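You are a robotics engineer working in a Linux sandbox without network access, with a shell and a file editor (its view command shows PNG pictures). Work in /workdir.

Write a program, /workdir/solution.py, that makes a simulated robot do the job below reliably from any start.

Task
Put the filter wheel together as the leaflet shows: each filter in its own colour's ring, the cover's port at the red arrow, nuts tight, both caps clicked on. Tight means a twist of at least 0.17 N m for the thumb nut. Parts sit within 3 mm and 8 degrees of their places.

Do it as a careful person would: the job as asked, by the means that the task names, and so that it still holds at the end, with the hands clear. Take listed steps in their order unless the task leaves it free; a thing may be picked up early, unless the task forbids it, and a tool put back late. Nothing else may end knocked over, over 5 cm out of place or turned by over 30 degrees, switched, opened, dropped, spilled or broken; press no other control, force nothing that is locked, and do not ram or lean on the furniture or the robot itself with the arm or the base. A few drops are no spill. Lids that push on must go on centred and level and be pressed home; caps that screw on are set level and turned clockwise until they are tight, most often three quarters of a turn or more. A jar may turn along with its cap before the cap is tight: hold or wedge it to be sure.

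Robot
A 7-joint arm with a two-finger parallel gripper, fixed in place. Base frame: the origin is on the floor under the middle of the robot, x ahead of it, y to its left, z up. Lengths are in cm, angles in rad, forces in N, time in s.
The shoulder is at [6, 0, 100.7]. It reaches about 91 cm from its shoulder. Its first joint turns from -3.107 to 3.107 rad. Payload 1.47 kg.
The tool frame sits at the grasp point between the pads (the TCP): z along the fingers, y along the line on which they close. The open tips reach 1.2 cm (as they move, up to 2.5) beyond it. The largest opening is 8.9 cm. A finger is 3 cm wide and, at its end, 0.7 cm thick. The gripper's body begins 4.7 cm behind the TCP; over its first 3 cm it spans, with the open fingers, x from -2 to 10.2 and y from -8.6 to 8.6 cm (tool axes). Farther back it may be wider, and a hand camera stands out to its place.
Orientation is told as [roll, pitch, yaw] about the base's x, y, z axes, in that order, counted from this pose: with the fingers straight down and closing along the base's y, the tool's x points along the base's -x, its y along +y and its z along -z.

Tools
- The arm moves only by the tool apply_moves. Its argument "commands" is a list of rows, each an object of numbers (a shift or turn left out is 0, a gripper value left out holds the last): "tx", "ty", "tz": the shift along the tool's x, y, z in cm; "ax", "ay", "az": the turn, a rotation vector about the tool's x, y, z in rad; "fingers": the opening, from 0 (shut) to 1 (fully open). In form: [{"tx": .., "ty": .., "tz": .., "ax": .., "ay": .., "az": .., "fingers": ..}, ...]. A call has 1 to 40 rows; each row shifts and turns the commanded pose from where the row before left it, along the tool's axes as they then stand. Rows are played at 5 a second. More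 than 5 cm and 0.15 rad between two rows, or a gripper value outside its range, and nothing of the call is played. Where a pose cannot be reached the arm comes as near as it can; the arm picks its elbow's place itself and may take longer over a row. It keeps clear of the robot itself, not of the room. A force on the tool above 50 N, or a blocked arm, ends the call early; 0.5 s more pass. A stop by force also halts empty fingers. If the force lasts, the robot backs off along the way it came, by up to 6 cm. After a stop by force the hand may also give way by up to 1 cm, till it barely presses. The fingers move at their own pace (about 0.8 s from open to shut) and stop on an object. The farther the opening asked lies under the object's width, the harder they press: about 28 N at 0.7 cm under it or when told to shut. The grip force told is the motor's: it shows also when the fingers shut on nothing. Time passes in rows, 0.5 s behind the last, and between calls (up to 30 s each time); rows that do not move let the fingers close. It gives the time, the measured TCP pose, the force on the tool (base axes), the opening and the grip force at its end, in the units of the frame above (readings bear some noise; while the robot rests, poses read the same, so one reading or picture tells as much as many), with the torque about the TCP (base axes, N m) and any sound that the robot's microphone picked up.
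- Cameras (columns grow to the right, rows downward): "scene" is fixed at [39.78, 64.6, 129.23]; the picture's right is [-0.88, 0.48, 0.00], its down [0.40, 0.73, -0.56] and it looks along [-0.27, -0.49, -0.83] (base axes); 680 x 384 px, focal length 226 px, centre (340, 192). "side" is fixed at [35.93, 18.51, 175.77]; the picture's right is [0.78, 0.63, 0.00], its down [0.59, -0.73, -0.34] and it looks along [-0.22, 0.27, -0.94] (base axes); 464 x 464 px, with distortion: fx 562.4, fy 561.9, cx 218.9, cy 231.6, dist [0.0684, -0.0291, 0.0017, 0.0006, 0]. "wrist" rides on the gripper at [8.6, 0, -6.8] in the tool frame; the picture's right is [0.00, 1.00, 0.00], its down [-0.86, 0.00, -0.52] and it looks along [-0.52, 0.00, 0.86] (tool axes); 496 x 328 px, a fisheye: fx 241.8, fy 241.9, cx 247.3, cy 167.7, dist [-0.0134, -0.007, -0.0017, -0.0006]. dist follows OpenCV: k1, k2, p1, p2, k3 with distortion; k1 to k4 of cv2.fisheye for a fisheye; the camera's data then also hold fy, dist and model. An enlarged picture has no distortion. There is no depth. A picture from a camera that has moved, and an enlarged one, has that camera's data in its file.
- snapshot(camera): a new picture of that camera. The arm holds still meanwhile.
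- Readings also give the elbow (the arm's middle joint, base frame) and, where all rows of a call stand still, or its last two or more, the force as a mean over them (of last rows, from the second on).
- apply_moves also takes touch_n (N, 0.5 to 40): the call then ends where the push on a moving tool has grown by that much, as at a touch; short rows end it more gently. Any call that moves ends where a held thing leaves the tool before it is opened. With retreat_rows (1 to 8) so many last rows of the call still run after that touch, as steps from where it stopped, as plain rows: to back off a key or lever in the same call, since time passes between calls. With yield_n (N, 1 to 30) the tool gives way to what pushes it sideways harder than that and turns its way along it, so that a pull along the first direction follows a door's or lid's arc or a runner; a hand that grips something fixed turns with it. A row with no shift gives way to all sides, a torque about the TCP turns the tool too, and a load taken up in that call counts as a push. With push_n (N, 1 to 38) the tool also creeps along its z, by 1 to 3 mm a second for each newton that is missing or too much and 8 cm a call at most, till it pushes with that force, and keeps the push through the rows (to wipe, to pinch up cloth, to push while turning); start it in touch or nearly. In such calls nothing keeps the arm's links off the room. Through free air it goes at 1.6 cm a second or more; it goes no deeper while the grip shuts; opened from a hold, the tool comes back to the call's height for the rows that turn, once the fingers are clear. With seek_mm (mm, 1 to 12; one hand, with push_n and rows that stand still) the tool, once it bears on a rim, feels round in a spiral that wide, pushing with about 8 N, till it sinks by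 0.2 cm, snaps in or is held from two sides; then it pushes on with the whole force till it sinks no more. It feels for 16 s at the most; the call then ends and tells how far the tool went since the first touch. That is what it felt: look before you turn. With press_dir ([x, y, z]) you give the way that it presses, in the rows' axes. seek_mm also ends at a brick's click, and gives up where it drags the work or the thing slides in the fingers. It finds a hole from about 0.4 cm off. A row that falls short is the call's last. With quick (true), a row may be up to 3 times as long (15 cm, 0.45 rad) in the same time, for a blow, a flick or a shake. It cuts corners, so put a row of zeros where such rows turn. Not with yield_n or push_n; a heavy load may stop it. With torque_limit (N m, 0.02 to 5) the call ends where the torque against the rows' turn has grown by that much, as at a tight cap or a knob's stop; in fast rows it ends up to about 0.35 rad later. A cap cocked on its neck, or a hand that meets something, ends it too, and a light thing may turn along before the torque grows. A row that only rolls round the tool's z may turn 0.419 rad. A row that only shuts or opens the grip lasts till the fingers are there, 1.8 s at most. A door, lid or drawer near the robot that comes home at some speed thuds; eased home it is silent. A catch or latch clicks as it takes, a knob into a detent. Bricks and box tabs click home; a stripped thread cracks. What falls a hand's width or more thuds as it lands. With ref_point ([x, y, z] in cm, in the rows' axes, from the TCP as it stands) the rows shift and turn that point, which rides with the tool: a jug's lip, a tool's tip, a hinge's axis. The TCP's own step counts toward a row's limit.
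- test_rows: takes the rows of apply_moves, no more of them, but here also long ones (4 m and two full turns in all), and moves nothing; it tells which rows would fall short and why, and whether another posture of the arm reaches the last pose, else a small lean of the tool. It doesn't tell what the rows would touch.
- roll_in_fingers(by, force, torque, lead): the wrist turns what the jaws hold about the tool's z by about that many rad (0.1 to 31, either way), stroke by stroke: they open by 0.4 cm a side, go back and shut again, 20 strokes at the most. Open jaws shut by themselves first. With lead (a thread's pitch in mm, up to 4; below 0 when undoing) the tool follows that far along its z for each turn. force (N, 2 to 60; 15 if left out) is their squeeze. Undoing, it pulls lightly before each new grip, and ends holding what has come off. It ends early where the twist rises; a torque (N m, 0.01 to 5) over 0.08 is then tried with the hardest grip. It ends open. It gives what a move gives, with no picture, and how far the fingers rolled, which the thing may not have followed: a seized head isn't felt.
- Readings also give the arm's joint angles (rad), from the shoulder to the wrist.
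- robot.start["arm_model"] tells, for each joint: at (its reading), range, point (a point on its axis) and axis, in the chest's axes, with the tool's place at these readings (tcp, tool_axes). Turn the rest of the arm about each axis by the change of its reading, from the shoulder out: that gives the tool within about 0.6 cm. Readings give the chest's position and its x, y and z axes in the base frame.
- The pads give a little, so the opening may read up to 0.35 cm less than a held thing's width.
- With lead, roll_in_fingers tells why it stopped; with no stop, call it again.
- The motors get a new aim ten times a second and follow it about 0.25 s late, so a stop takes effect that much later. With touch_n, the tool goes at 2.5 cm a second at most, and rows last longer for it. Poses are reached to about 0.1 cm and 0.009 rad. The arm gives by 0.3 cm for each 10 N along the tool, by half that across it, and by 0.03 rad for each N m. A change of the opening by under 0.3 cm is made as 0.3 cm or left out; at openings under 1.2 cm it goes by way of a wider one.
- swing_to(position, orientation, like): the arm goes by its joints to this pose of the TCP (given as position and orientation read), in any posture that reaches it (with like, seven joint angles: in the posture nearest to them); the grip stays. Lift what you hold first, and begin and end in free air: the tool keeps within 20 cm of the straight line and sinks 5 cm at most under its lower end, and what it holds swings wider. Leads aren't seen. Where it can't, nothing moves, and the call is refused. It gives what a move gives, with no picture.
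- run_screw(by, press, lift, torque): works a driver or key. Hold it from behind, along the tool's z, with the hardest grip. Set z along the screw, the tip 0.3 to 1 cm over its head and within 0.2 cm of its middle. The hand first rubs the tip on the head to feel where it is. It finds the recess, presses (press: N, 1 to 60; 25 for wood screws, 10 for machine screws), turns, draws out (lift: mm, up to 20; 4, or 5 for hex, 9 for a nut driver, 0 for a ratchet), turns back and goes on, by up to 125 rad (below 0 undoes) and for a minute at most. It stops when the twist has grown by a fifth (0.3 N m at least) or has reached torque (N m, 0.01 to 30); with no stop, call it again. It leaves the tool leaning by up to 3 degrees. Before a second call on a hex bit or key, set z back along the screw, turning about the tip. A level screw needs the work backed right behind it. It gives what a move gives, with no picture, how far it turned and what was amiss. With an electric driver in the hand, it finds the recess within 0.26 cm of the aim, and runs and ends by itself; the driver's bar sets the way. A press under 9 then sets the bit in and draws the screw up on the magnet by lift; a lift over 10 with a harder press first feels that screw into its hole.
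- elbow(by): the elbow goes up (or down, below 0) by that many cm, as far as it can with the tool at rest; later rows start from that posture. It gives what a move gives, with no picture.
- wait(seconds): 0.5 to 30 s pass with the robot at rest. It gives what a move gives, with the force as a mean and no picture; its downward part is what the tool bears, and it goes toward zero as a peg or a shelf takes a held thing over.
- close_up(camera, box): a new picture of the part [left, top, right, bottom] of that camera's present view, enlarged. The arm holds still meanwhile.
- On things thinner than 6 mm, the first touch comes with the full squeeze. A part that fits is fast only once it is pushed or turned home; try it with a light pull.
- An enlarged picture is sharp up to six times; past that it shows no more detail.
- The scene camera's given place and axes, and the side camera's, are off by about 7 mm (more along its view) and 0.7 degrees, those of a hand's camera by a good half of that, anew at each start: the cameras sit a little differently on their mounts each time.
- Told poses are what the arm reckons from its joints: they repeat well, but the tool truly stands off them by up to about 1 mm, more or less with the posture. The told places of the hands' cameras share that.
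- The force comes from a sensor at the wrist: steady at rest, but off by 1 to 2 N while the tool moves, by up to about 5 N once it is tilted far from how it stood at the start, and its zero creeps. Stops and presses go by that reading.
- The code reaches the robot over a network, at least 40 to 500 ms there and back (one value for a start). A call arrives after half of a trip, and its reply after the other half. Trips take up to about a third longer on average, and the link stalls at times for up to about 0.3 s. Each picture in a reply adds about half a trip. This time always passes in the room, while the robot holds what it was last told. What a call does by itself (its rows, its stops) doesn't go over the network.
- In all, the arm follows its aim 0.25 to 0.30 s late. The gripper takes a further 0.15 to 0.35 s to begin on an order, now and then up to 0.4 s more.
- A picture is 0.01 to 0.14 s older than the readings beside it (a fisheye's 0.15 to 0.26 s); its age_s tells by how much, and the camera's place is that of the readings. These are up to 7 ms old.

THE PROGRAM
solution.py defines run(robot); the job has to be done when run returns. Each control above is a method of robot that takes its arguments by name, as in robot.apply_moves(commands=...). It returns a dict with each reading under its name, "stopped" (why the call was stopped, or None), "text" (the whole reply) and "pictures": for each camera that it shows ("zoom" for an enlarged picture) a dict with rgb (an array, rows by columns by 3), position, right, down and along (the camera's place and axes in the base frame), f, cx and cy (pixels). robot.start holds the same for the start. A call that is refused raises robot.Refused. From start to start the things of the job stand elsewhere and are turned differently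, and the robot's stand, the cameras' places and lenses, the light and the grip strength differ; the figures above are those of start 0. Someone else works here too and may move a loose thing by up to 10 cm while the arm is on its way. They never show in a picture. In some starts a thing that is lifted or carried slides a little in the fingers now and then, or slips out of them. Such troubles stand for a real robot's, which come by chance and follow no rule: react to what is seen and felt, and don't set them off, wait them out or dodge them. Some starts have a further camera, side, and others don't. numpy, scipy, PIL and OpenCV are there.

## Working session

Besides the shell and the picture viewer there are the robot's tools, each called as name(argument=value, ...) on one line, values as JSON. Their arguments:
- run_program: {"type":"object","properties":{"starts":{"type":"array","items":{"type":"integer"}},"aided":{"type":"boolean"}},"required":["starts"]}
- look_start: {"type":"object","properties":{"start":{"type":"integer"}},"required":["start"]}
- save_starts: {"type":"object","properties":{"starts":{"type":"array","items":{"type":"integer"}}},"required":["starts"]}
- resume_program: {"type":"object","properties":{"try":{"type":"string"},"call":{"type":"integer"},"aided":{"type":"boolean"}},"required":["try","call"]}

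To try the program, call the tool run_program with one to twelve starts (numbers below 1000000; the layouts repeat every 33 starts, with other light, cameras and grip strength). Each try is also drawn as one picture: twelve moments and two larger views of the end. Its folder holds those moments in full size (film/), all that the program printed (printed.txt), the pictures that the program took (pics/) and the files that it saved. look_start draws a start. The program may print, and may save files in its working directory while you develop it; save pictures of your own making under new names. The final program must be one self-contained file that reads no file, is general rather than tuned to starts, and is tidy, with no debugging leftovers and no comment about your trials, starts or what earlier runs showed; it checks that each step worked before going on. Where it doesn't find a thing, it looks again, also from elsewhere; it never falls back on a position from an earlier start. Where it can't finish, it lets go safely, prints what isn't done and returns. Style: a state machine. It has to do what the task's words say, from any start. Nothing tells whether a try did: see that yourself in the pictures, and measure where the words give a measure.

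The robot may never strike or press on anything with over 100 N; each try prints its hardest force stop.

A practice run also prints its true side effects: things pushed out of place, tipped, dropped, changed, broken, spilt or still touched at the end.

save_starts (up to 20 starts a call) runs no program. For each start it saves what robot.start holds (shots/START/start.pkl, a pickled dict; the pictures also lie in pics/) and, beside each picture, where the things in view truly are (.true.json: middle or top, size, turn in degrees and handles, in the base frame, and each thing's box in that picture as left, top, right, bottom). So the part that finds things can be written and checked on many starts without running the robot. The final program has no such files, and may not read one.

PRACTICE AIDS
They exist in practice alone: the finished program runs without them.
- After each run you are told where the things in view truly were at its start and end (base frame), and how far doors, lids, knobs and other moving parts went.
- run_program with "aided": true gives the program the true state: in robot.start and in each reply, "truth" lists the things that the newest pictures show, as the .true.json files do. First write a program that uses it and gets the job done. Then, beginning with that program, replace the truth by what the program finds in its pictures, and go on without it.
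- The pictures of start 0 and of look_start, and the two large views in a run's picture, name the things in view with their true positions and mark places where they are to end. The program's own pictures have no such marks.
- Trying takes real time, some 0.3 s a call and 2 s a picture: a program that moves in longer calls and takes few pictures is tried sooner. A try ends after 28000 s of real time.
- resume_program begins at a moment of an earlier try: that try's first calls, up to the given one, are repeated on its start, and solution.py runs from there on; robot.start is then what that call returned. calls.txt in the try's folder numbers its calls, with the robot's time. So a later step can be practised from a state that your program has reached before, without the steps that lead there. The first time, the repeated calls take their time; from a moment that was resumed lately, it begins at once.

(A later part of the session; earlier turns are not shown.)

run_program(starts=[0,1,2,3,4,5,6,7,8,9,10,186], aided=true)

```text
start 0: the program ran to its end; ended at 5217 s after 1169 calls; force stops 0; side effects: none; picture: runs/029_start0/film.png
truly, at the start (base frame, cm): filter wheel base middle [13.7, 43.4, 78.6], turned 1.0 degrees; filter disc middle [-14.8, 36.6, 75.0], turned -89.0 degrees; camera filter middle [32.7, 42.2, 74.7], turned -4.0 degrees; camera filter middle [30.7, 33.2, 74.7], turned 74.0 degrees; camera filter middle [53.5, 38.9, 74.7], turned 174.0 degrees; camera filter middle [39.7, 43.4, 74.7], turned 20.0 degrees; camera filter middle [36.2, 35.7, 74.7], turned -112.0 degrees; camera filter middle [17.6, 30.5, 74.7], turned 109.0 degrees; wheel cover middle [-8.7, 54.6, 77.1], turned 1.0 degrees; shaft cap middle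 [31.6, 50.6, 74.6], turned -60.0 degrees; thumb nut middle [35.9, 49.5, 74.7], turned -7.0 degrees; thumb nut middle [42.8, 57.8, 74.7], turned 2.0 degrees; dust cap middle [28.3, 57.7, 74.6], turned -79.0 degrees
truly, at the end (base frame, cm): filter wheel base middle [13.7, 43.4, 78.6], turned 1.0 degrees; filter disc middle [-14.8, 36.6, 75.0], turned -89.0 degrees; camera filter middle [32.9, 42.2, 74.7], turned -4.0 degrees; camera filter middle [30.7, 33.2, 74.7], turned 74.0 degrees; camera filter middle [53.5, 38.9, 74.7], turned 174.0 degrees; camera filter middle [39.7, 43.4, 74.7], turned 20.0 degrees; camera filter middle [36.2, 35.7, 74.7], turned -112.0 degrees; camera filter middle [17.6, 30.5, 74.7], turned 109.0 degrees; wheel cover middle [-8.7, 54.6, 77.1], turned 1.0 degrees; shaft cap middle [30.7, 48.0, 74.6], turned 154.0 degrees; thumb nut middle [35.8, 49.6, 74.7], turned -10.0 degrees; thumb nut middle [42.8, 57.8, 74.7], turned 2.0 degrees; dust cap middle [39.6, 43.2, 75.0], turned 24.0 degrees
dust cap: the part is not where it was
dust cap: the part is not where it was
dust cap: the part is not where it was
dust cap: the part is not where it was
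dust cap: the part is not to be found
dust cap: the part is not to be found
dust cap: the part is not to be found
Not done: dust cap

start 1: the program ran to its end; ended at 1427 s after 443 calls; force stops 0; side effects: none; picture: runs/029_start1/film.png
truly, at the start (base frame, cm): filter wheel base middle [18.0, 47.2, 78.6], turned 3.0 degrees; filter disc middle [-3.2, 35.2, 75.0], turned 7.0 degrees; camera filter middle [42.7, 38.4, 74.7], turned 102.0 degrees; camera filter middle [28.4, 34.7, 74.7], turned -61.0 degrees; camera filter middle [51.3, 34.3, 74.7], turned -152.0 degrees; camera filter middle [49.2, 40.1, 74.7], turned -169.0 degrees; camera filter middle [43.7, 27.9, 74.7], turned 88.0 degrees; camera filter middle [35.4, 40.7, 74.7], turned 139.0 degrees; wheel cover middle [-6.0, 59.6, 77.1], turned 7.0 degrees; shaft cap middle [37.5, 58.3, 74.6], turned 159.0 degrees; thumb nut middle [35.7, 46.9, 74.7], turned -15.0 degrees; thumb nut middle [47.3, 50.6, 74.7], turned -34.0 degrees; dust cap middle [21.5, 64.4, 74.6], turned 46.0 degrees
truly, at the end (base frame, cm): filter wheel base middle [18.0, 47.2, 78.6], turned 3.0 degrees; filter disc middle [-3.2, 35.2, 75.0], turned 7.0 degrees; camera filter middle [42.7, 38.4, 74.7], turned 102.0 degrees; camera filter middle [28.4, 34.7, 74.7], turned -61.0 degrees; camera filter middle [51.3, 34.3, 74.7], turned -152.0 degrees; camera filter middle [49.3, 40.3, 74.7], turned -170.0 degrees; camera filter middle [43.7, 27.9, 74.7], turned 88.0 degrees; camera filter middle [35.4, 40.7, 74.7], turned 139.0 degrees; wheel cover middle [-6.0, 59.6, 77.1], turned 7.0 degrees; shaft cap middle [37.5, 58.3, 74.6], turned 159.0 degrees; thumb nut middle [34.2, 51.0, 74.7], turned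 -150.0 degrees; thumb nut middle [47.3, 50.6, 74.7], turned -34.0 degrees; dust cap middle [39.4, 47.5, 74.6], turned 150.0 degrees; leaflet middle [16.9, 81.2, 87.3], turned -2.0 degrees
dust cap: the part is not where it was
dust cap: the part is not where it was
dust cap: the part is not where it was
dust cap: the part is not where it was
The filter wheel is put together.

start 2: the program ran to its end; ended at 1420 s after 460 calls; force stops 0; side effects: none; picture: runs/029_start2/film.png
truly, at the start (base frame, cm): filter wheel base middle [16.5, 49.8, 78.6], turned -89.0 degrees; filter disc middle [-2.4, 33.5, 75.0], turned 58.0 degrees; camera filter middle [32.9, 49.2, 74.7], turned -39.0 degrees; camera filter middle [17.6, 34.9, 74.7], turned 132.0 degrees; camera filter middle [55.7, 36.8, 74.7], turned 178.0 degrees; camera filter middle [54.2, 53.6, 74.7], turned 152.0 degrees; camera filter middle [31.6, 29.5, 74.7], turned -123.0 degrees; camera filter middle [37.2, 38.9, 74.7], turned -74.0 degrees; wheel cover middle [-5.4, 61.6, 77.1], turned 1.0 degrees; shaft cap middle [29.5, 39.5, 74.6], turned -9.0 degrees; thumb nut middle [43.5, 58.3, 74.7], turned 28.0 degrees; thumb nut middle [41.4, 51.9, 74.7], turned -130.0 degrees; dust cap middle [34.9, 57.2, 74.6], turned 98.0 degrees; leaflet middle [29.6, 75.1, 87.3], turned 4.0 degrees
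truly, at the end (base frame, cm): filter wheel base middle [16.5, 49.8, 78.6], turned -89.0 degrees; filter disc middle [-2.4, 33.5, 75.0], turned 58.0 degrees; camera filter middle [32.9, 49.2, 74.7], turned -39.0 degrees; camera filter middle [17.6, 34.9, 74.7], turned 132.0 degrees; camera filter middle [56.4, 36.6, 74.7], turned 179.0 degrees; camera filter middle [44.8, 42.7, 74.7], turned -66.0 degrees; camera filter middle [31.6, 29.5, 74.7], turned -142.0 degrees; camera filter middle [37.2, 38.9, 74.7], turned -74.0 degrees; wheel cover middle [-5.4, 61.6, 77.1], turned 1.0 degrees; shaft cap middle [29.5, 39.5, 74.6], turned -9.0 degrees; thumb nut middle [43.5, 58.3, 74.7], turned 28.0 degrees; thumb nut middle [41.4, 52.0, 74.7], turned -130.0 degrees; dust cap middle [41.2, 45.9, 74.6], turned 129.0 degrees; leaflet middle [29.6, 75.1, 87.3], turned 4.0 degrees
The filter wheel is put together.

start 3: the program ran to its end; ended at 826 s after 266 calls; force stops 0; side effects: none; picture: runs/029_start3/film.png
truly, at the start (base frame, cm): filter wheel base middle [17.9, 58.7, 78.6], turned 85.0 degrees; filter disc middle [-6.1, 37.8, 75.0], turned -21.0 degrees; camera filter middle [42.2, 50.7, 74.7], turned 22.0 degrees; camera filter middle [26.7, 42.5, 74.7], turned 146.0 degrees; camera filter middle [54.0, 38.5, 74.7], turned -60.0 degrees; camera filter middle [50.7, 54.9, 74.7], turned -147.0 degrees; camera filter middle [24.6, 34.0, 74.7], turned -48.0 degrees; camera filter middle [31.3, 48.1, 74.7], turned -15.0 degrees; wheel cover middle [-3.5, 62.4, 77.1], turned 5.0 degrees; shaft cap middle [29.7, 53.9, 74.6], turned 80.0 degrees; thumb nut middle [42.0, 41.7, 74.7], turned -175.0 degrees; thumb nut middle [37.0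, 43.6, 74.7], turned 100.0 degrees; dust cap middle [38.6, 62.9, 74.6], turned 174.0 degrees; leaflet middle [25.4, 83.7, 87.3], turned -5.0 degrees
truly, at the end (base frame, cm): filter wheel base middle [17.9, 58.7, 78.6], turned 85.0 degrees; filter disc middle [-6.1, 37.8, 75.0], turned -21.0 degrees; camera filter middle [42.2, 50.7, 74.7], turned 22.0 degrees; camera filter middle [26.7, 42.5, 74.7], turned 146.0 degrees; camera filter middle [54.0, 38.5, 74.7], turned -60.0 degrees; camera filter middle [50.7, 54.9, 74.7], turned -147.0 degrees; camera filter middle [24.6, 34.0, 74.7], turned -48.0 degrees; camera filter middle [31.2, 48.0, 74.7], turned -15.0 degrees; wheel cover middle [-3.5, 62.4, 77.1], turned 5.0 degrees; shaft cap middle [15.6, 37.7, 74.6], turned -170.0 degrees; thumb nut middle [32.5, 36.8, 74.7], turned -20.0 degrees; thumb nut middle [37.0, 43.6, 74.7], turned 100.0 degrees; dust cap middle [38.6, 62.9, 74.6], turned 174.0 degrees
thumb nut 2: the part is not where it was
The filter wheel is put together.

start 4: the program ran to its end; ended at 439 s after 184 calls; force stops 0; side effects: none; picture: runs/029_start4/film.png
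truly, at the start (base frame, cm): filter wheel base middle [11.4, 41.7, 78.6], turned 96.0 degrees; filter disc middle [-10.6, 32.9, 75.0], turned 142.0 degrees; camera filter middle [24.7, 37.8, 74.7], turned -62.0 degrees; camera filter middle [24.5, 32.1, 74.7], turned 148.0 degrees; camera filter middle [40.4, 27.6, 74.7], turned 7.0 degrees; camera filter middle [36.8, 42.1, 74.7], turned -133.0 degrees; camera filter middle [32.8, 33.8, 74.7], turned 152.0 degrees; camera filter middle [29.8, 42.4, 74.7], turned 1.0 degrees; wheel cover middle [-9.8, 52.0, 77.1], turned -3.0 degrees; shaft cap middle [16.8, 58.2, 74.6], turned -58.0 degrees; thumb nut middle [34.2, 48.8, 74.7], turned 23.0 degrees; thumb nut middle [44.7, 51.9, 74.7], turned 140.0 degrees; dust cap middle [25.4, 61.3, 74.6], turned -74.0 degrees; leaflet middle [4.5, 79.6, 87.3], turned -5.0 degrees
truly, at the end (base frame, cm): filter wheel base middle [11.4, 41.7, 78.6], turned 96.0 degrees; filter disc middle [11.4, 41.7, 79.4], turned 96.0 degrees; camera filter middle [24.7, 37.8, 74.7], turned -62.0 degrees; camera filter middle [24.5, 32.1, 74.7], turned 148.0 degrees; camera filter middle [40.4, 27.6, 74.7], turned 7.0 degrees; camera filter middle [36.8, 42.1, 74.7], turned -133.0 degrees; camera filter middle [32.8, 33.8, 74.7], turned 152.0 degrees; camera filter middle [29.8, 42.4, 74.7], turned 1.0 degrees; wheel cover middle [-9.8, 52.0, 77.1], turned -3.0 degrees; shaft cap middle [16.8, 58.2, 74.6], turned -58.0 degrees; thumb nut middle [34.2, 48.8, 74.7], turned 23.0 degrees; thumb nut middle [44.7, 51.9, 74.7], turned 140.0 degrees; dust cap middle [25.4, 61.3, 74.6], turned -74.0 degrees; leaflet middle [4.5, 79.6, 87.3], turned -5.0 degrees
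disc onto the shaft: the part has slipped out of the fingers
disc onto the shaft: the part has slipped out of the fingers
The filter wheel is put together.

start 5: the program ran to its end; ended at 428 s after 175 calls; force stops 0; side effects: none; picture: runs/029_start5/film.png
truly, at the start (base frame, cm): filter wheel base middle [20.3, 39.5, 78.6], turned 78.0 degrees; filter disc middle [-5.7, 33.4, 75.0], turned 29.0 degrees; camera filter middle [39.2, 41.4, 74.7], turned 2.0 degrees; camera filter middle [34.3, 30.0, 74.7], turned 105.0 degrees; camera filter middle [52.0, 31.9, 74.7], turned -56.0 degrees; camera filter middle [49.1, 47.0, 74.7], turned -32.0 degrees; camera filter middle [33.5, 35.4, 74.7], turned -90.0 degrees; camera filter middle [34.5, 41.8, 74.7], turned -15.0 degrees; wheel cover middle [-7.3, 58.8, 77.1], turned 0.0 degrees; shaft cap middle [31.9, 58.7, 74.6], turned -19.0 degrees; thumb nut middle [39.8, 48.4, 74.7], turned -169.0 degrees; thumb nut middle [49.7, 55.3, 74.7], turned -21.0 degrees; dust cap middle [14.7, 58.3, 74.6], turned 10.0 degrees
truly, at the end (base frame, cm): filter wheel base middle [20.3, 39.5, 78.6], turned 78.0 degrees; filter disc middle [20.3, 39.6, 79.4], turned 78.0 degrees; camera filter middle [39.2, 41.4, 74.7], turned 2.0 degrees; camera filter middle [34.3, 30.0, 74.7], turned 105.0 degrees; camera filter middle [52.0, 31.9, 74.7], turned -56.0 degrees; camera filter middle [49.1, 47.0, 74.7], turned -32.0 degrees; camera filter middle [33.5, 35.4, 74.7], turned -90.0 degrees; camera filter middle [34.5, 41.8, 74.7], turned -15.0 degrees; wheel cover middle [-7.3, 58.8, 77.1], turned 0.0 degrees; shaft cap middle [31.9, 58.7, 74.6], turned -19.0 degrees; thumb nut middle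 [39.8, 48.4, 74.7], turned -169.0 degrees; thumb nut middle [49.7, 55.3, 74.7], turned -21.0 degrees; dust cap middle [14.7, 58.3, 74.6], turned 10.0 degrees; leaflet middle [14.5, 79.8, 87.3], turned -4.0 degrees
disc onto the shaft: the part has slipped out of the fingers
disc onto the shaft: the part has slipped out of the fingers
The filter wheel is put together.

start 6: the program ran to its end; ended at 484 s after 204 calls; force stops 0; side effects: none; picture: runs/029_start6/film.png
truly, at the start (base frame, cm): filter wheel base middle [12.2, 48.9, 78.6], turned -78.0 degrees; filter disc middle [-11.2, 37.3, 75.0], turned 179.0 degrees; camera filter middle [37.5, 46.1, 74.7], turned 2.0 degrees; camera filter middle [27.1, 53.2, 74.7], turned -13.0 degrees; camera filter middle [47.4, 38.0, 74.7], turned 171.0 degrees; camera filter middle [47.1, 44.1, 74.7], turned 74.0 degrees; camera filter middle [32.4, 37.7, 74.7], turned -60.0 degrees; camera filter middle [29.5, 42.5, 74.7], turned -2.0 degrees; wheel cover middle [-13.5, 60.5, 77.1], turned 15.0 degrees; shaft cap middle [33.4, 57.6, 74.6], turned 159.0 degrees; thumb nut middle [27.2, 70.6, 74.7], turned -63.0 degrees; thumb nut middle [45.1, 56.6, 74.7], turned -150.0 degrees; dust cap middle [37.6, 68.3, 74.6], turned -20.0 degrees
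truly, at the end (base frame, cm): filter wheel base middle [12.2, 48.9, 78.6], turned -78.0 degrees; filter disc middle [12.2, 48.9, 79.4], turned -78.0 degrees; camera filter middle [37.5, 46.1, 74.7], turned 2.0 degrees; camera filter middle [27.1, 53.2, 74.7], turned -13.0 degrees; camera filter middle [47.4, 38.0, 74.7], turned 171.0 degrees; camera filter middle [47.1, 44.1, 74.7], turned 74.0 degrees; camera filter middle [32.4, 37.7, 74.7], turned -60.0 degrees; camera filter middle [29.5, 42.5, 74.7], turned -2.0 degrees; wheel cover middle [-13.5, 60.5, 77.1], turned 15.0 degrees; shaft cap middle [33.4, 57.6, 74.6], turned 159.0 degrees; thumb nut middle [27.2, 70.6, 74.7], turned -63.0 degrees; thumb nut middle [45.1, 56.6, 74.7], turned -150.0 degrees; dust cap middle [37.6, 68.3, 74.6], turned -20.0 degrees; leaflet middle [11.5, 84.5, 87.3], turned 2.0 degrees
disc onto the shaft: the part has slipped out of the fingers
disc onto the shaft: the part has slipped out of the fingers
disc onto the shaft: the part has slipped out of the fingers
The filter wheel is put together.

start 7: the program ran to its end; ended at 666 s after 277 calls; force stops 0; side effects: none; picture: runs/029_start7/film.png
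truly, at the start (base frame, cm): filter wheel base middle [14.8, 54.3, 78.6], turned 90.0 degrees; filter disc middle [-17.6, 47.5, 75.0], turned -91.0 degrees; camera filter middle [35.5, 51.0, 74.7], turned -42.0 degrees; camera filter middle [23.9, 38.1, 74.7], turned 96.0 degrees; camera filter middle [45.3, 41.4, 74.7], turned 172.0 degrees; camera filter middle [52.6, 41.3, 74.7], turned -50.0 degrees; camera filter middle [37.1, 44.7, 74.7], turned -48.0 degrees; camera filter middle [28.3, 52.6, 74.7], turned 58.0 degrees; wheel cover middle [-8.5, 71.5, 77.1], turned 3.0 degrees; shaft cap middle [31.4, 61.9, 74.6], turned -4.0 degrees; thumb nut middle [30.3, 67.0, 74.7], turned 82.0 degrees; thumb nut middle [45.3, 57.3, 74.7], turned 1.0 degrees; dust cap middle [44.2, 51.8, 74.6], turned 77.0 degrees
truly, at the end (base frame, cm): filter wheel base middle [14.8, 54.3, 78.6], turned 90.0 degrees; filter disc middle [14.9, 54.3, 79.4], turned 89.0 degrees; camera filter middle [19.4, 54.3, 79.3], turned -43.0 degrees; camera filter middle [23.9, 38.1, 74.7], turned 96.0 degrees; camera filter middle [45.3, 41.4, 74.7], turned 172.0 degrees; camera filter middle [10.4, 54.4, 79.3], turned -52.0 degrees; camera filter middle [37.1, 44.7, 74.7], turned -48.0 degrees; camera filter middle [28.3, 52.6, 74.7], turned 58.0 degrees; wheel cover middle [14.9, 54.3, 81.1], turned 90.0 degrees; shaft cap middle [14.8, 54.3, 81.0], turned -3.0 degrees; thumb nut middle [30.3, 67.0, 74.7], turned 82.0 degrees; thumb nut middle [45.3, 57.3, 74.7], turned 1.0 degrees; dust cap middle [44.2, 51.8, 74.6], turned 77.0 degrees; leaflet middle [25.4, 89.2, 87.3], turned 1.0 degrees
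cover: the part has slipped out of the fingers
cover: the part has slipped out of the fingers
The filter wheel is put together.

start 8: the program ran to its end; ended at 820 s after 343 calls; force stops 0; side effects: none; picture: runs/029_start8/film.png
truly, at the start (base frame, cm): filter wheel base middle [18.0, 53.3, 78.6], turned -2.0 degrees; filter disc middle [-14.3, 44.4, 75.0], turned -158.0 degrees; camera filter middle [45.7, 41.4, 74.7], turned 92.0 degrees; camera filter middle [24.7, 41.0, 74.7], turned -163.0 degrees; camera filter middle [51.2, 44.2, 74.7], turned 98.0 degrees; camera filter middle [41.4, 62.3, 74.7], turned 72.0 degrees; camera filter middle [32.2, 41.8, 74.7], turned -148.0 degrees; camera filter middle [32.9, 50.0, 74.7], turned -145.0 degrees; wheel cover middle [-12.9, 69.2, 77.1], turned -178.0 degrees; shaft cap middle [34.7, 59.1, 74.6], turned 22.0 degrees; thumb nut middle [39.9, 55.5, 74.7], turned -128.0 degrees; thumb nut middle [47.9, 61.2, 74.7], turned 13.0 degrees; dust cap middle [36.0, 68.5, 74.6], turned -87.0 degrees
truly, at the end (base frame, cm): filter wheel base middle [18.0, 53.3, 78.6], turned -2.0 degrees; filter disc middle [18.1, 53.3, 79.4], turned -1.0 degrees; camera filter middle [18.0, 48.8, 79.3], turned 90.0 degrees; camera filter middle [24.7, 41.0, 74.7], turned -163.0 degrees; camera filter middle [51.2, 44.2, 74.7], turned 98.0 degrees; camera filter middle [18.1, 57.7, 79.3], turned 71.0 degrees; camera filter middle [32.2, 41.8, 74.7], turned -148.0 degrees; camera filter middle [32.9, 50.0, 74.7], turned -145.0 degrees; wheel cover middle [18.1, 53.4, 81.1], turned -2.0 degrees; shaft cap middle [18.0, 53.3, 81.0], turned 21.0 degrees; thumb nut middle [39.9, 55.5, 74.7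], turned -128.0 degrees; thumb nut middle [47.9, 61.2, 74.7], turned 13.0 degrees; dust cap middle [36.0, 68.5, 74.6], turned -87.0 degrees; leaflet middle [27.1, 84.3, 87.3], turned -4.0 degrees
cover: the part has slipped out of the fingers
cover: the part has slipped out of the fingers
cover: the part has slipped out of the fingers
The filter wheel is put together.

start 9: the program ran to its end; ended at 5443 s after 1189 calls; force stops 0; side effects: none; picture: runs/029_start9/film.png
truly, at the start (base frame, cm): filter wheel base middle [8.1, 58.1, 78.6], turned -84.0 degrees; filter disc middle [-15.2, 38.6, 75.0], turned -58.0 degrees; camera filter middle [19.7, 35.5, 74.7], turned -4.0 degrees; camera filter middle [21.8, 40.8, 74.7], turned 46.0 degrees; camera filter middle [42.9, 34.5, 74.7], turned 97.0 degrees; camera filter middle [38.1, 39.2, 74.7], turned 6.0 degrees; camera filter middle [30.2, 38.8, 74.7], turned 72.0 degrees; camera filter middle [21.1, 46.3, 74.7], turned 171.0 degrees; wheel cover middle [-17.9, 57.6, 77.1], turned 2.0 degrees; shaft cap middle [28.7, 52.2, 74.6], turned 4.0 degrees; thumb nut middle [15.6, 41.3, 74.7], turned 56.0 degrees; thumb nut middle [31.0, 57.4, 74.7], turned 120.0 degrees; dust cap middle [22.4, 61.4, 74.6], turned 74.0 degrees; leaflet middle [6.5, 84.6, 87.3], turned 3.0 degrees
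truly, at the end (base frame, cm): filter wheel base middle [8.1, 58.1, 78.6], turned -84.0 degrees; filter disc middle [8.1, 58.1, 79.4], turned -83.0 degrees; camera filter middle [19.7, 35.5, 74.7], turned -4.0 degrees; camera filter middle [21.8, 40.8, 74.7], turned 46.0 degrees; camera filter middle [42.9, 34.5, 74.7], turned 97.0 degrees; camera filter middle [38.1, 39.2, 74.7], turned 6.0 degrees; camera filter middle [30.2, 38.8, 74.7], turned 72.0 degrees; camera filter middle [21.1, 46.3, 74.7], turned 171.0 degrees; wheel cover middle [-17.9, 57.6, 77.1], turned 2.0 degrees; shaft cap middle [12.5, 58.6, 78.6], turned -112.0 degrees; thumb nut middle [15.6, 41.3, 74.7], turned 56.0 degrees; thumb nut middle [31.0, 57.4, 74.7], turned 120.0 degrees; dust cap middle [22.4, 61.4, 74.6], turned 74.0 degrees; leaflet middle [6.5, 84.6, 87.3], turned 3.0 degrees
shaft cap: the part is not where it was
shaft cap: the part has slipped out of the fingers
shaft cap: the arm cannot get over that place
shaft cap: the part is not to be found
shaft cap: the fingers met something on the way down
shaft cap: the fingers met something on the way down
shaft cap: the part is not where it was
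shaft cap: the arm cannot get over that place
shaft cap: the fingers met something on the way down
shaft cap: the fingers met something on the way down
shaft cap: the fingers met something on the way down
shaft cap: the fingers met something on the way down
shaft cap: the fingers met something on the way down
Not done: shaft cap, filter 1, filter 2

start 10: the program ran to its end; ended at 412 s after 206 calls; force stops 0; side effects: none; picture: runs/029_start10/film.png
truly, at the start (base frame, cm): filter wheel base middle [12.4, 51.6, 78.6], turned 85.0 degrees; filter disc middle [-12.3, 35.3, 75.0], turned 5.0 degrees; camera filter middle [34.7, 43.7, 74.7], turned -6.0 degrees; camera filter middle [19.9, 37.3, 74.7], turned 122.0 degrees; camera filter middle [50.2, 32.8, 74.7], turned 47.0 degrees; camera filter middle [51.9, 45.4, 74.7], turned -152.0 degrees; camera filter middle [36.8, 30.7, 74.7], turned 0.0 degrees; camera filter middle [31.5, 36.8, 74.7], turned 6.0 degrees; wheel cover middle [-10.3, 54.0, 77.1], turned 2.0 degrees; shaft cap middle [28.9, 48.5, 74.6], turned -3.0 degrees; thumb nut middle [27.0, 53.7, 74.7], turned -176.0 degrees; thumb nut middle [41.9, 42.2, 74.7], turned 39.0 degrees; dust cap middle [38.6, 59.3, 74.6], turned -5.0 degrees
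truly, at the end (base frame, cm): filter wheel base middle [12.4, 51.6, 78.6], turned 85.0 degrees; filter disc middle [12.4, 51.6, 79.4], turned 85.0 degrees; camera filter middle [34.7, 43.7, 74.7], turned -6.0 degrees; camera filter middle [19.9, 37.3, 74.7], turned 122.0 degrees; camera filter middle [50.2, 32.8, 74.7], turned 47.0 degrees; camera filter middle [51.9, 45.4, 74.7], turned -152.0 degrees; camera filter middle [36.8, 30.7, 74.7], turned 0.0 degrees; camera filter middle [31.5, 36.8, 74.7], turned 6.0 degrees; wheel cover middle [12.4, 51.7, 81.1], turned 86.0 degrees; shaft cap middle [28.9, 48.5, 74.6], turned -3.0 degrees; thumb nut middle [16.3, 59.9, 78.7], turned 0.0 degrees; thumb nut middle [41.9, 42.2, 74.7], turned 39.0 degrees; dust cap middle [38.6, 59.3, 74.6], turned -5.0 degrees; leaflet middle [19.0, 77.8, 87.3], turned -7.0 degrees
disc onto the shaft: the arm did not get there: out of reach
thumb nut 1: the part has slipped out of the fingers
thumb nut 1: the arm did not get there: stopped in row 12: the force on the tool changed by as much as was asked; the commanded pose now lies on the row's line, as far along as the tool got
thumb nut 1: the arm did not get there: stopped in row 13: the force on the tool changed by as much as was asked; the commanded pose now lies on the row's line, as far along as the tool got
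thumb nut 1: the arm did not get there: stopped in row 13: the force on the tool changed by as much as was asked; the commanded pose now lies on the row's line, as far along as the tool got
thumb nut 1: the arm did not get there: stopped in row 12: the force on the tool changed by as much as was asked; the commanded pose now lies on the row's line, as far along as the tool got
thumb nut 1: the arm did not get there: stopped in row 13: the force on the tool changed by as much as was asked; the commanded pose now lies on the row's line, as far along as the tool got
thumb nut 1: the arm did not get there: stopped in row 12: the force on the tool changed by as much as was asked; the commanded pose now lies on the row's line, as far along as the tool got
thumb nut 1: the arm did not get there: stopped in row 13: the force on the tool changed by as much as was asked; the commanded pose now lies on the row's line, as far along as the tool got
thumb nut 1: the arm did not get there: stopped in row 12: the force on the tool changed by as much as was asked; the commanded pose now lies on the row's line, as far along as the tool got
thumb nut 1: the arm did not get there: stopped in row 12: the force on the tool changed by as much as was asked; the commanded pose now lies on the row's line, as far along as the tool got
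thumb nut 1: the arm did not get there: stopped in row 12: the force on the tool changed by as much as was asked; the commanded pose now lies on the row's line, as far along as the tool got
thumb nut 1: the arm did not get there: stopped in row 13: the force on the tool changed by as much as was asked; the commanded pose now lies on the row's line, as far along as the tool got
Not done: thumb nut 1, dust cap

start 186: the program ran to its end; ended at 199 s after 104 calls; force stops 0; side effects: none; picture: runs/029_start186/film.png
truly, at the start (base frame, cm): filter wheel base middle [14.6, 48.8, 78.6], turned -126.0 degrees; filter disc middle [-13.2, 32.3, 75.0], turned -141.0 degrees; camera filter middle [37.7, 46.8, 74.7], turned -21.0 degrees; camera filter middle [21.3, 29.8, 74.7], turned 72.0 degrees; camera filter middle [46.6, 33.7, 74.7], turned 27.0 degrees; camera filter middle [53.8, 49.2, 74.7], turned -57.0 degrees; camera filter middle [41.6, 28.4, 74.7], turned 116.0 degrees; camera filter middle [32.7, 44.4, 74.7], turned 3.0 degrees; wheel cover middle [-11.4, 50.7, 77.1], turned -1.0 degrees; shaft cap middle [32.0, 50.0, 74.6], turned 2.0 degrees; thumb nut middle [31.7, 55.3, 74.7], turned -18.0 degrees; thumb nut middle [47.3, 51.7, 74.7], turned -47.0 degrees; dust cap middle [31.5, 67.4, 74.6], turned -175.0 degrees; leaflet middle [0.9, 75.0, 87.3], turned 4.0 degrees
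truly, at the end (base frame, cm): filter wheel base middle [14.6, 48.8, 78.6], turned -126.0 degrees; filter disc middle [14.6, 48.8, 79.4], turned -126.0 degrees; camera filter middle [37.7, 46.8, 74.7], turned -21.0 degrees; camera filter middle [21.3, 29.8, 74.7], turned 72.0 degrees; camera filter middle [46.6, 33.7, 74.7], turned 27.0 degrees; camera filter middle [53.8, 49.2, 74.7], turned -57.0 degrees; camera filter middle [41.6, 28.4, 74.7], turned 116.0 degrees; camera filter middle [32.7, 44.4, 74.7], turned 3.0 degrees; wheel cover middle [-11.4, 50.7, 77.1], turned -1.0 degrees; shaft cap middle [32.0, 50.0, 74.6], turned 2.0 degrees; thumb nut middle [31.7, 55.3, 74.7], turned -18.0 degrees; thumb nut middle [47.3, 51.7, 74.7], turned -47.0 degrees; dust cap middle [31.5, 67.4, 74.6], turned -175.0 degrees; leaflet middle [0.9, 75.0, 87.3], turned 4.0 degrees
disc onto the shaft: the arm did not get there: out of reach
disc onto the shaft: the part has slipped out of the fingers
The filter wheel is put together.
```

```bash
cd /workdir; for r in 0 1 2 3; do echo "--- $r"; grep -E '^\*\* (TRUE|GYM)|TROUBLE' runs/029_start$r/trace.txt | cut -c1-150 | sed 's/\*\* //' | head -48; done
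```

```text
--- 0
GYM shaft cap tilt 0.0 invert 4
TRUE held shaft cap [30.7, 52.3, 75.6] tilt 78 [74.1, 77.1]
TRUE free shaft cap [31.1, 52.5, 75.0] tilt 90 [73.7, 76.3]
GYM shaft cap tilt 1.57 invert 3
TRUE held shaft cap [31.2, 52.4, 75.4] tilt 179 [74.7, 76.0]
TRUE free shaft cap [31.2, 52.4, 74.6] tilt 180 [74.0, 75.2]
GYM shaft cap tilt 3.14 invert 2
TRUE held shaft cap [29.5, 49.8, 76.9] tilt 103 [75.4, 78.4]
TRUE free shaft cap [30.8, 48.0, 74.6] tilt 0 [74.0, 75.2]
GYM shaft cap tilt 0.0 invert 0
GYM DONE shaft cap
GYM dust cap tilt 0.0 invert 4
TRUE held dust cap [27.0, 54.2, 76.8] tilt 89 [73.9, 79.8]
TRUE free dust cap [27.3, 54.9, 76.1] tilt 90 [73.2, 79.1]
GYM dust cap tilt 1.57 invert 3
TRUE held dust cap [27.8, 54.3, 75.4] tilt 179 [74.7, 76.0]
TRUE free dust cap [27.8, 54.3, 74.6] tilt 180 [74.0, 75.2]
GYM dust cap tilt 3.14 invert 2
!! TROUBLE the part is not where it was
GYM dust cap tilt 3.14 invert 0
!! TROUBLE the part is not where it was
GYM dust cap tilt 3.14 invert 0
!! TROUBLE the part is not where it was
GYM dust cap tilt 3.14 invert 0
!! TROUBLE the part is not where it was
GYM dust cap tilt 3.14 invert 0
TRUE held dust cap [36.5, 46.1, 76.8] tilt 91 [73.9, 79.7]
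TRUE free dust cap [33.9, 46.8, 74.6] tilt 180 [74.0, 75.2]
GYM dust cap tilt 3.14 invert 0
TRUE held dust cap [36.7, 45.1, 76.6] tilt 91 [73.6, 79.6]
TRUE free dust cap [35.2, 46.1, 74.6] tilt 180 [74.0, 75.2]
GYM dust cap tilt 3.14 invert 0
TRUE held dust cap [36.7, 45.1, 76.7] tilt 91 [74.3, 79.1]
TRUE free dust cap [34.8, 46.3, 74.6] tilt 180 [74.0, 75.2]
GYM dust cap tilt 3.14 invert 0
TRUE held dust cap [37.0, 45.6, 76.8] tilt 91 [73.8, 79.8]
TRUE free dust cap [37.5, 45.8, 76.1] tilt 90 [73.2, 79.0]
GYM dust cap tilt 1.57 invert 0
TRUE held dust cap [39.5, 43.3, 75.4] tilt 2 [74.7, 76.1]
TRUE free dust cap [39.6, 43.2, 75.0] tilt 0 [74.4, 75.6]
!! TROUBLE the part is not to be found
!! TROUBLE the part is not to be found
!! TROUBLE the part is not to be found
--- 1
GYM thumb nut 1 tilt 0.0 invert 4
TRUE held thumb nut [31.8, 51.6, 75.7] tilt 88 [74.1, 77.3]
TRUE free thumb nut [32.0, 51.3, 75.2] tilt 90 [73.7, 76.7]
GYM thumb nut 1 tilt 1.57 invert 3
TRUE held thumb nut [32.7, 52.2, 75.3] tilt 145 [73.9, 76.8]
TRUE free thumb nut [32.8, 52.2, 74.7] tilt 180 [74.0, 75.4]
GYM thumb nut 1 tilt 3.14 invert 2
TRUE held thumb nut [33.2, 51.6, 75.7] tilt 106 [73.9, 77.5]
TRUE free thumb nut [33.7, 51.7, 75.2] tilt 90 [73.6, 76.8]
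GYM thumb nut 1 tilt 1.57 invert 0
TRUE held thumb nut [33.7, 51.4, 75.3] tilt 18 [74.1, 76.5]
TRUE free thumb nut [34.2, 51.0, 74.7] tilt 0 [74.0, 75.4]
GYM thumb nut 1 tilt 0.0 invert 0
GYM DONE thumb nut 1
GYM dust cap tilt 0.0 invert 4
TRUE held dust cap [32.2, 51.4, 76.7] tilt 89 [73.9, 79.5]
TRUE free dust cap [32.8, 50.0, 75.7] tilt 144 [73.9, 77.6]
GYM dust cap tilt 2.63 invert 3
TRUE held dust cap [41.0, 45.0, 75.0] tilt 169 [74.0, 76.0]
TRUE free dust cap [41.0, 45.0, 75.0] tilt 169 [74.0, 76.0]
GYM dust cap tilt 3.14 invert 2
TRUE held dust cap [38.6, 47.7, 78.1] tilt 91 [75.3, 80.9]
TRUE free dust cap [37.2, 50.2, 75.3] tilt 159 [73.9, 76.7]
GYM dust cap tilt 2.78 invert 0
!! TROUBLE the part is not where it was
GYM dust cap tilt 2.78 invert 0
TRUE held dust cap [38.5, 47.4, 78.2] tilt 70 [75.8, 80.6]
TRUE free dust cap [35.2, 47.6, 74.6] tilt 180 [74.0, 75.2]
GYM dust cap tilt 3.14 invert 0
!! TROUBLE the part is not where it was
GYM dust cap tilt 3.14 invert 0
TRUE held dust cap [38.7, 46.0, 78.0] tilt 91 [75.1, 80.9]
TRUE free dust cap [35.7, 48.0, 74.6] tilt 180 [74.0, 75.2]
GYM dust cap tilt 3.14 invert 0
!! TROUBLE the part is not where it was
GYM dust cap tilt 3.14 invert 0
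!! TROUBLE the part is not where it was
GYM dust cap tilt 3.14 invert 0
TRUE held dust cap [37.6, 46.4, 78.1] tilt 91 [75.3, 81.0]
TRUE free dust cap [38.3, 46.8, 76.1] tilt 90 [73.9, 78.4]
GYM dust cap tilt 1.57 invert 0
TRUE held dust cap [39.4, 47.4, 76.6] tilt 1 [76.0, 77.3]
TRUE free dust cap [39.4, 47.5, 74.6] tilt 0 [74.0, 75.2]
GYM dust cap tilt 0.0 invert 0
GYM DONE dust cap
--- 2
GYM filter 1 tilt 0.0 invert 4
TRUE held camera filter [43.5, 44.5, 77.0] tilt 86 [75.5, 78.4]
TRUE free camera filter [43.8, 43.6, 75.4] tilt 90 [73.5, 77.3]
GYM filter 1 tilt 1.57 invert 3
TRUE held camera filter [43.7, 43.7, 76.1] tilt 178 [75.3, 76.8]
TRUE free camera filter [44.8, 42.7, 74.7] tilt 180 [74.0, 75.4]
GYM filter 1 tilt 0.0 invert 0
GYM DONE filter 1
GYM filter 2 tilt 0.0 invert 4
TRUE held camera filter [31.6, 29.5, 75.6] tilt 87 [74.0, 77.3]
TRUE free camera filter [31.7, 29.4, 75.4] tilt 90 [73.7, 77.0]
GYM filter 2 tilt 1.57 invert 3
TRUE held camera filter [31.6, 29.5, 75.0] tilt 179 [74.2, 75.7]
TRUE free camera filter [31.6, 29.5, 74.7] tilt 180 [74.0, 75.4]
GYM filter 2 tilt 0.0 invert 0
GYM DONE filter 2
GYM dust cap tilt 0.0 invert 4
TRUE held dust cap [27.9, 54.4, 76.8] tilt 90 [73.9, 79.6]
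TRUE free dust cap [28.2, 54.8, 76.1] tilt 90 [73.2, 79.1]
GYM dust cap tilt 1.57 invert 3
TRUE held dust cap [28.7, 54.1, 75.7] tilt 144 [73.5, 78.0]
TRUE free dust cap [28.7, 54.1, 75.7] tilt 144 [73.5, 78.0]
GYM dust cap tilt 3.14 invert 2
TRUE held dust cap [42.1, 45.4, 77.3] tilt 91 [74.4, 80.2]
TRUE free dust cap [40.3, 47.1, 74.6] tilt 180 [74.0, 75.2]
GYM dust cap tilt 3.14 invert 0
TRUE held dust cap [39.3, 45.1, 76.8] tilt 90 [74.3, 79.3]
TRUE free dust cap [37.9, 46.5, 74.6] tilt 180 [74.0, 75.2]
GYM dust cap tilt 3.14 invert 0
TRUE held dust cap [40.0, 45.4, 76.9] tilt 90 [74.5, 79.3]
TRUE free dust cap [38.2, 46.5, 74.6] tilt 180 [74.0, 75.2]
GYM dust cap tilt 3.14 invert 0
TRUE held dust cap [40.1, 45.5, 76.8] tilt 91 [74.2, 79.3]
TRUE free dust cap [38.1, 47.0, 74.6] tilt 180 [74.0, 75.2]
GYM dust cap tilt 3.14 invert 0
TRUE held dust cap [42.3, 44.6, 77.1] tilt 90 [74.4, 79.8]
TRUE free dust cap [40.3, 46.1, 74.6] tilt 180 [74.0, 75.2]
GYM dust cap tilt 3.14 invert 0
TRUE held dust cap [42.0, 45.1, 76.9] tilt 90 [74.0, 79.8]
TRUE free dust cap [42.4, 45.3, 76.1] tilt 90 [73.6, 78.7]
GYM dust cap tilt 1.57 invert 0
TRUE held dust cap [41.1, 45.9, 75.4] tilt 1 [74.7, 76.0]
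TRUE free dust cap [41.2, 45.9, 74.6] tilt 0 [74.0, 75.2]
GYM dust cap tilt 0.0 invert 0
GYM DONE dust cap
--- 3
GYM shaft cap tilt 0.0 invert 4
TRUE held shaft cap [32.7, 51.9, 75.7] tilt 78 [74.3, 77.1]
TRUE free shaft cap [32.7, 51.4, 75.0] tilt 90 [73.9, 76.1]
GYM shaft cap tilt 1.57 invert 3
TRUE held shaft cap [33.8, 51.3, 75.2] tilt 176 [74.5, 75.8]
TRUE free shaft cap [34.0, 51.2, 74.6] tilt 180 [74.0, 75.2]
GYM shaft cap tilt 3.14 invert 2
TRUE held shaft cap [26.9, 38.2, 75.6] tilt 102 [74.2, 77.1]
TRUE free shaft cap [27.2, 38.0, 75.0] tilt 90 [73.7, 76.3]
GYM shaft cap tilt 1.57 invert 0
TRUE held shaft cap [14.8, 37.9, 75.3] tilt 39 [74.0, 76.6]
TRUE free shaft cap [15.6, 37.7, 74.6] tilt 0 [74.0, 75.2]
GYM shaft cap tilt 0.0 invert 0
GYM DONE shaft cap
GYM thumb nut 2 tilt 0.0 invert 4
!! TROUBLE the part is not where it was
GYM thumb nut 2 tilt 0.0 invert 4
TRUE held thumb nut [33.4, 38.3, 75.9] tilt 89 [74.6, 77.2]
TRUE free thumb nut [34.9, 37.8, 74.7] tilt 180 [74.0, 75.4]
GYM thumb nut 2 tilt 3.14 invert 3
TRUE held thumb nut [32.4, 36.8, 75.9] tilt 106 [74.4, 77.3]
TRUE free thumb nut [33.3, 37.4, 75.2] tilt 90 [73.6, 76.8]
GYM thumb nut 2 tilt 1.57 invert 0
TRUE held thumb nut [32.5, 36.8, 75.3] tilt 3 [74.5, 76.0]
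TRUE free thumb nut [32.5, 36.8, 74.7] tilt 0 [74.0, 75.4]
GYM thumb nut 2 tilt 0.0 invert 0
GYM DONE thumb nut 2
```

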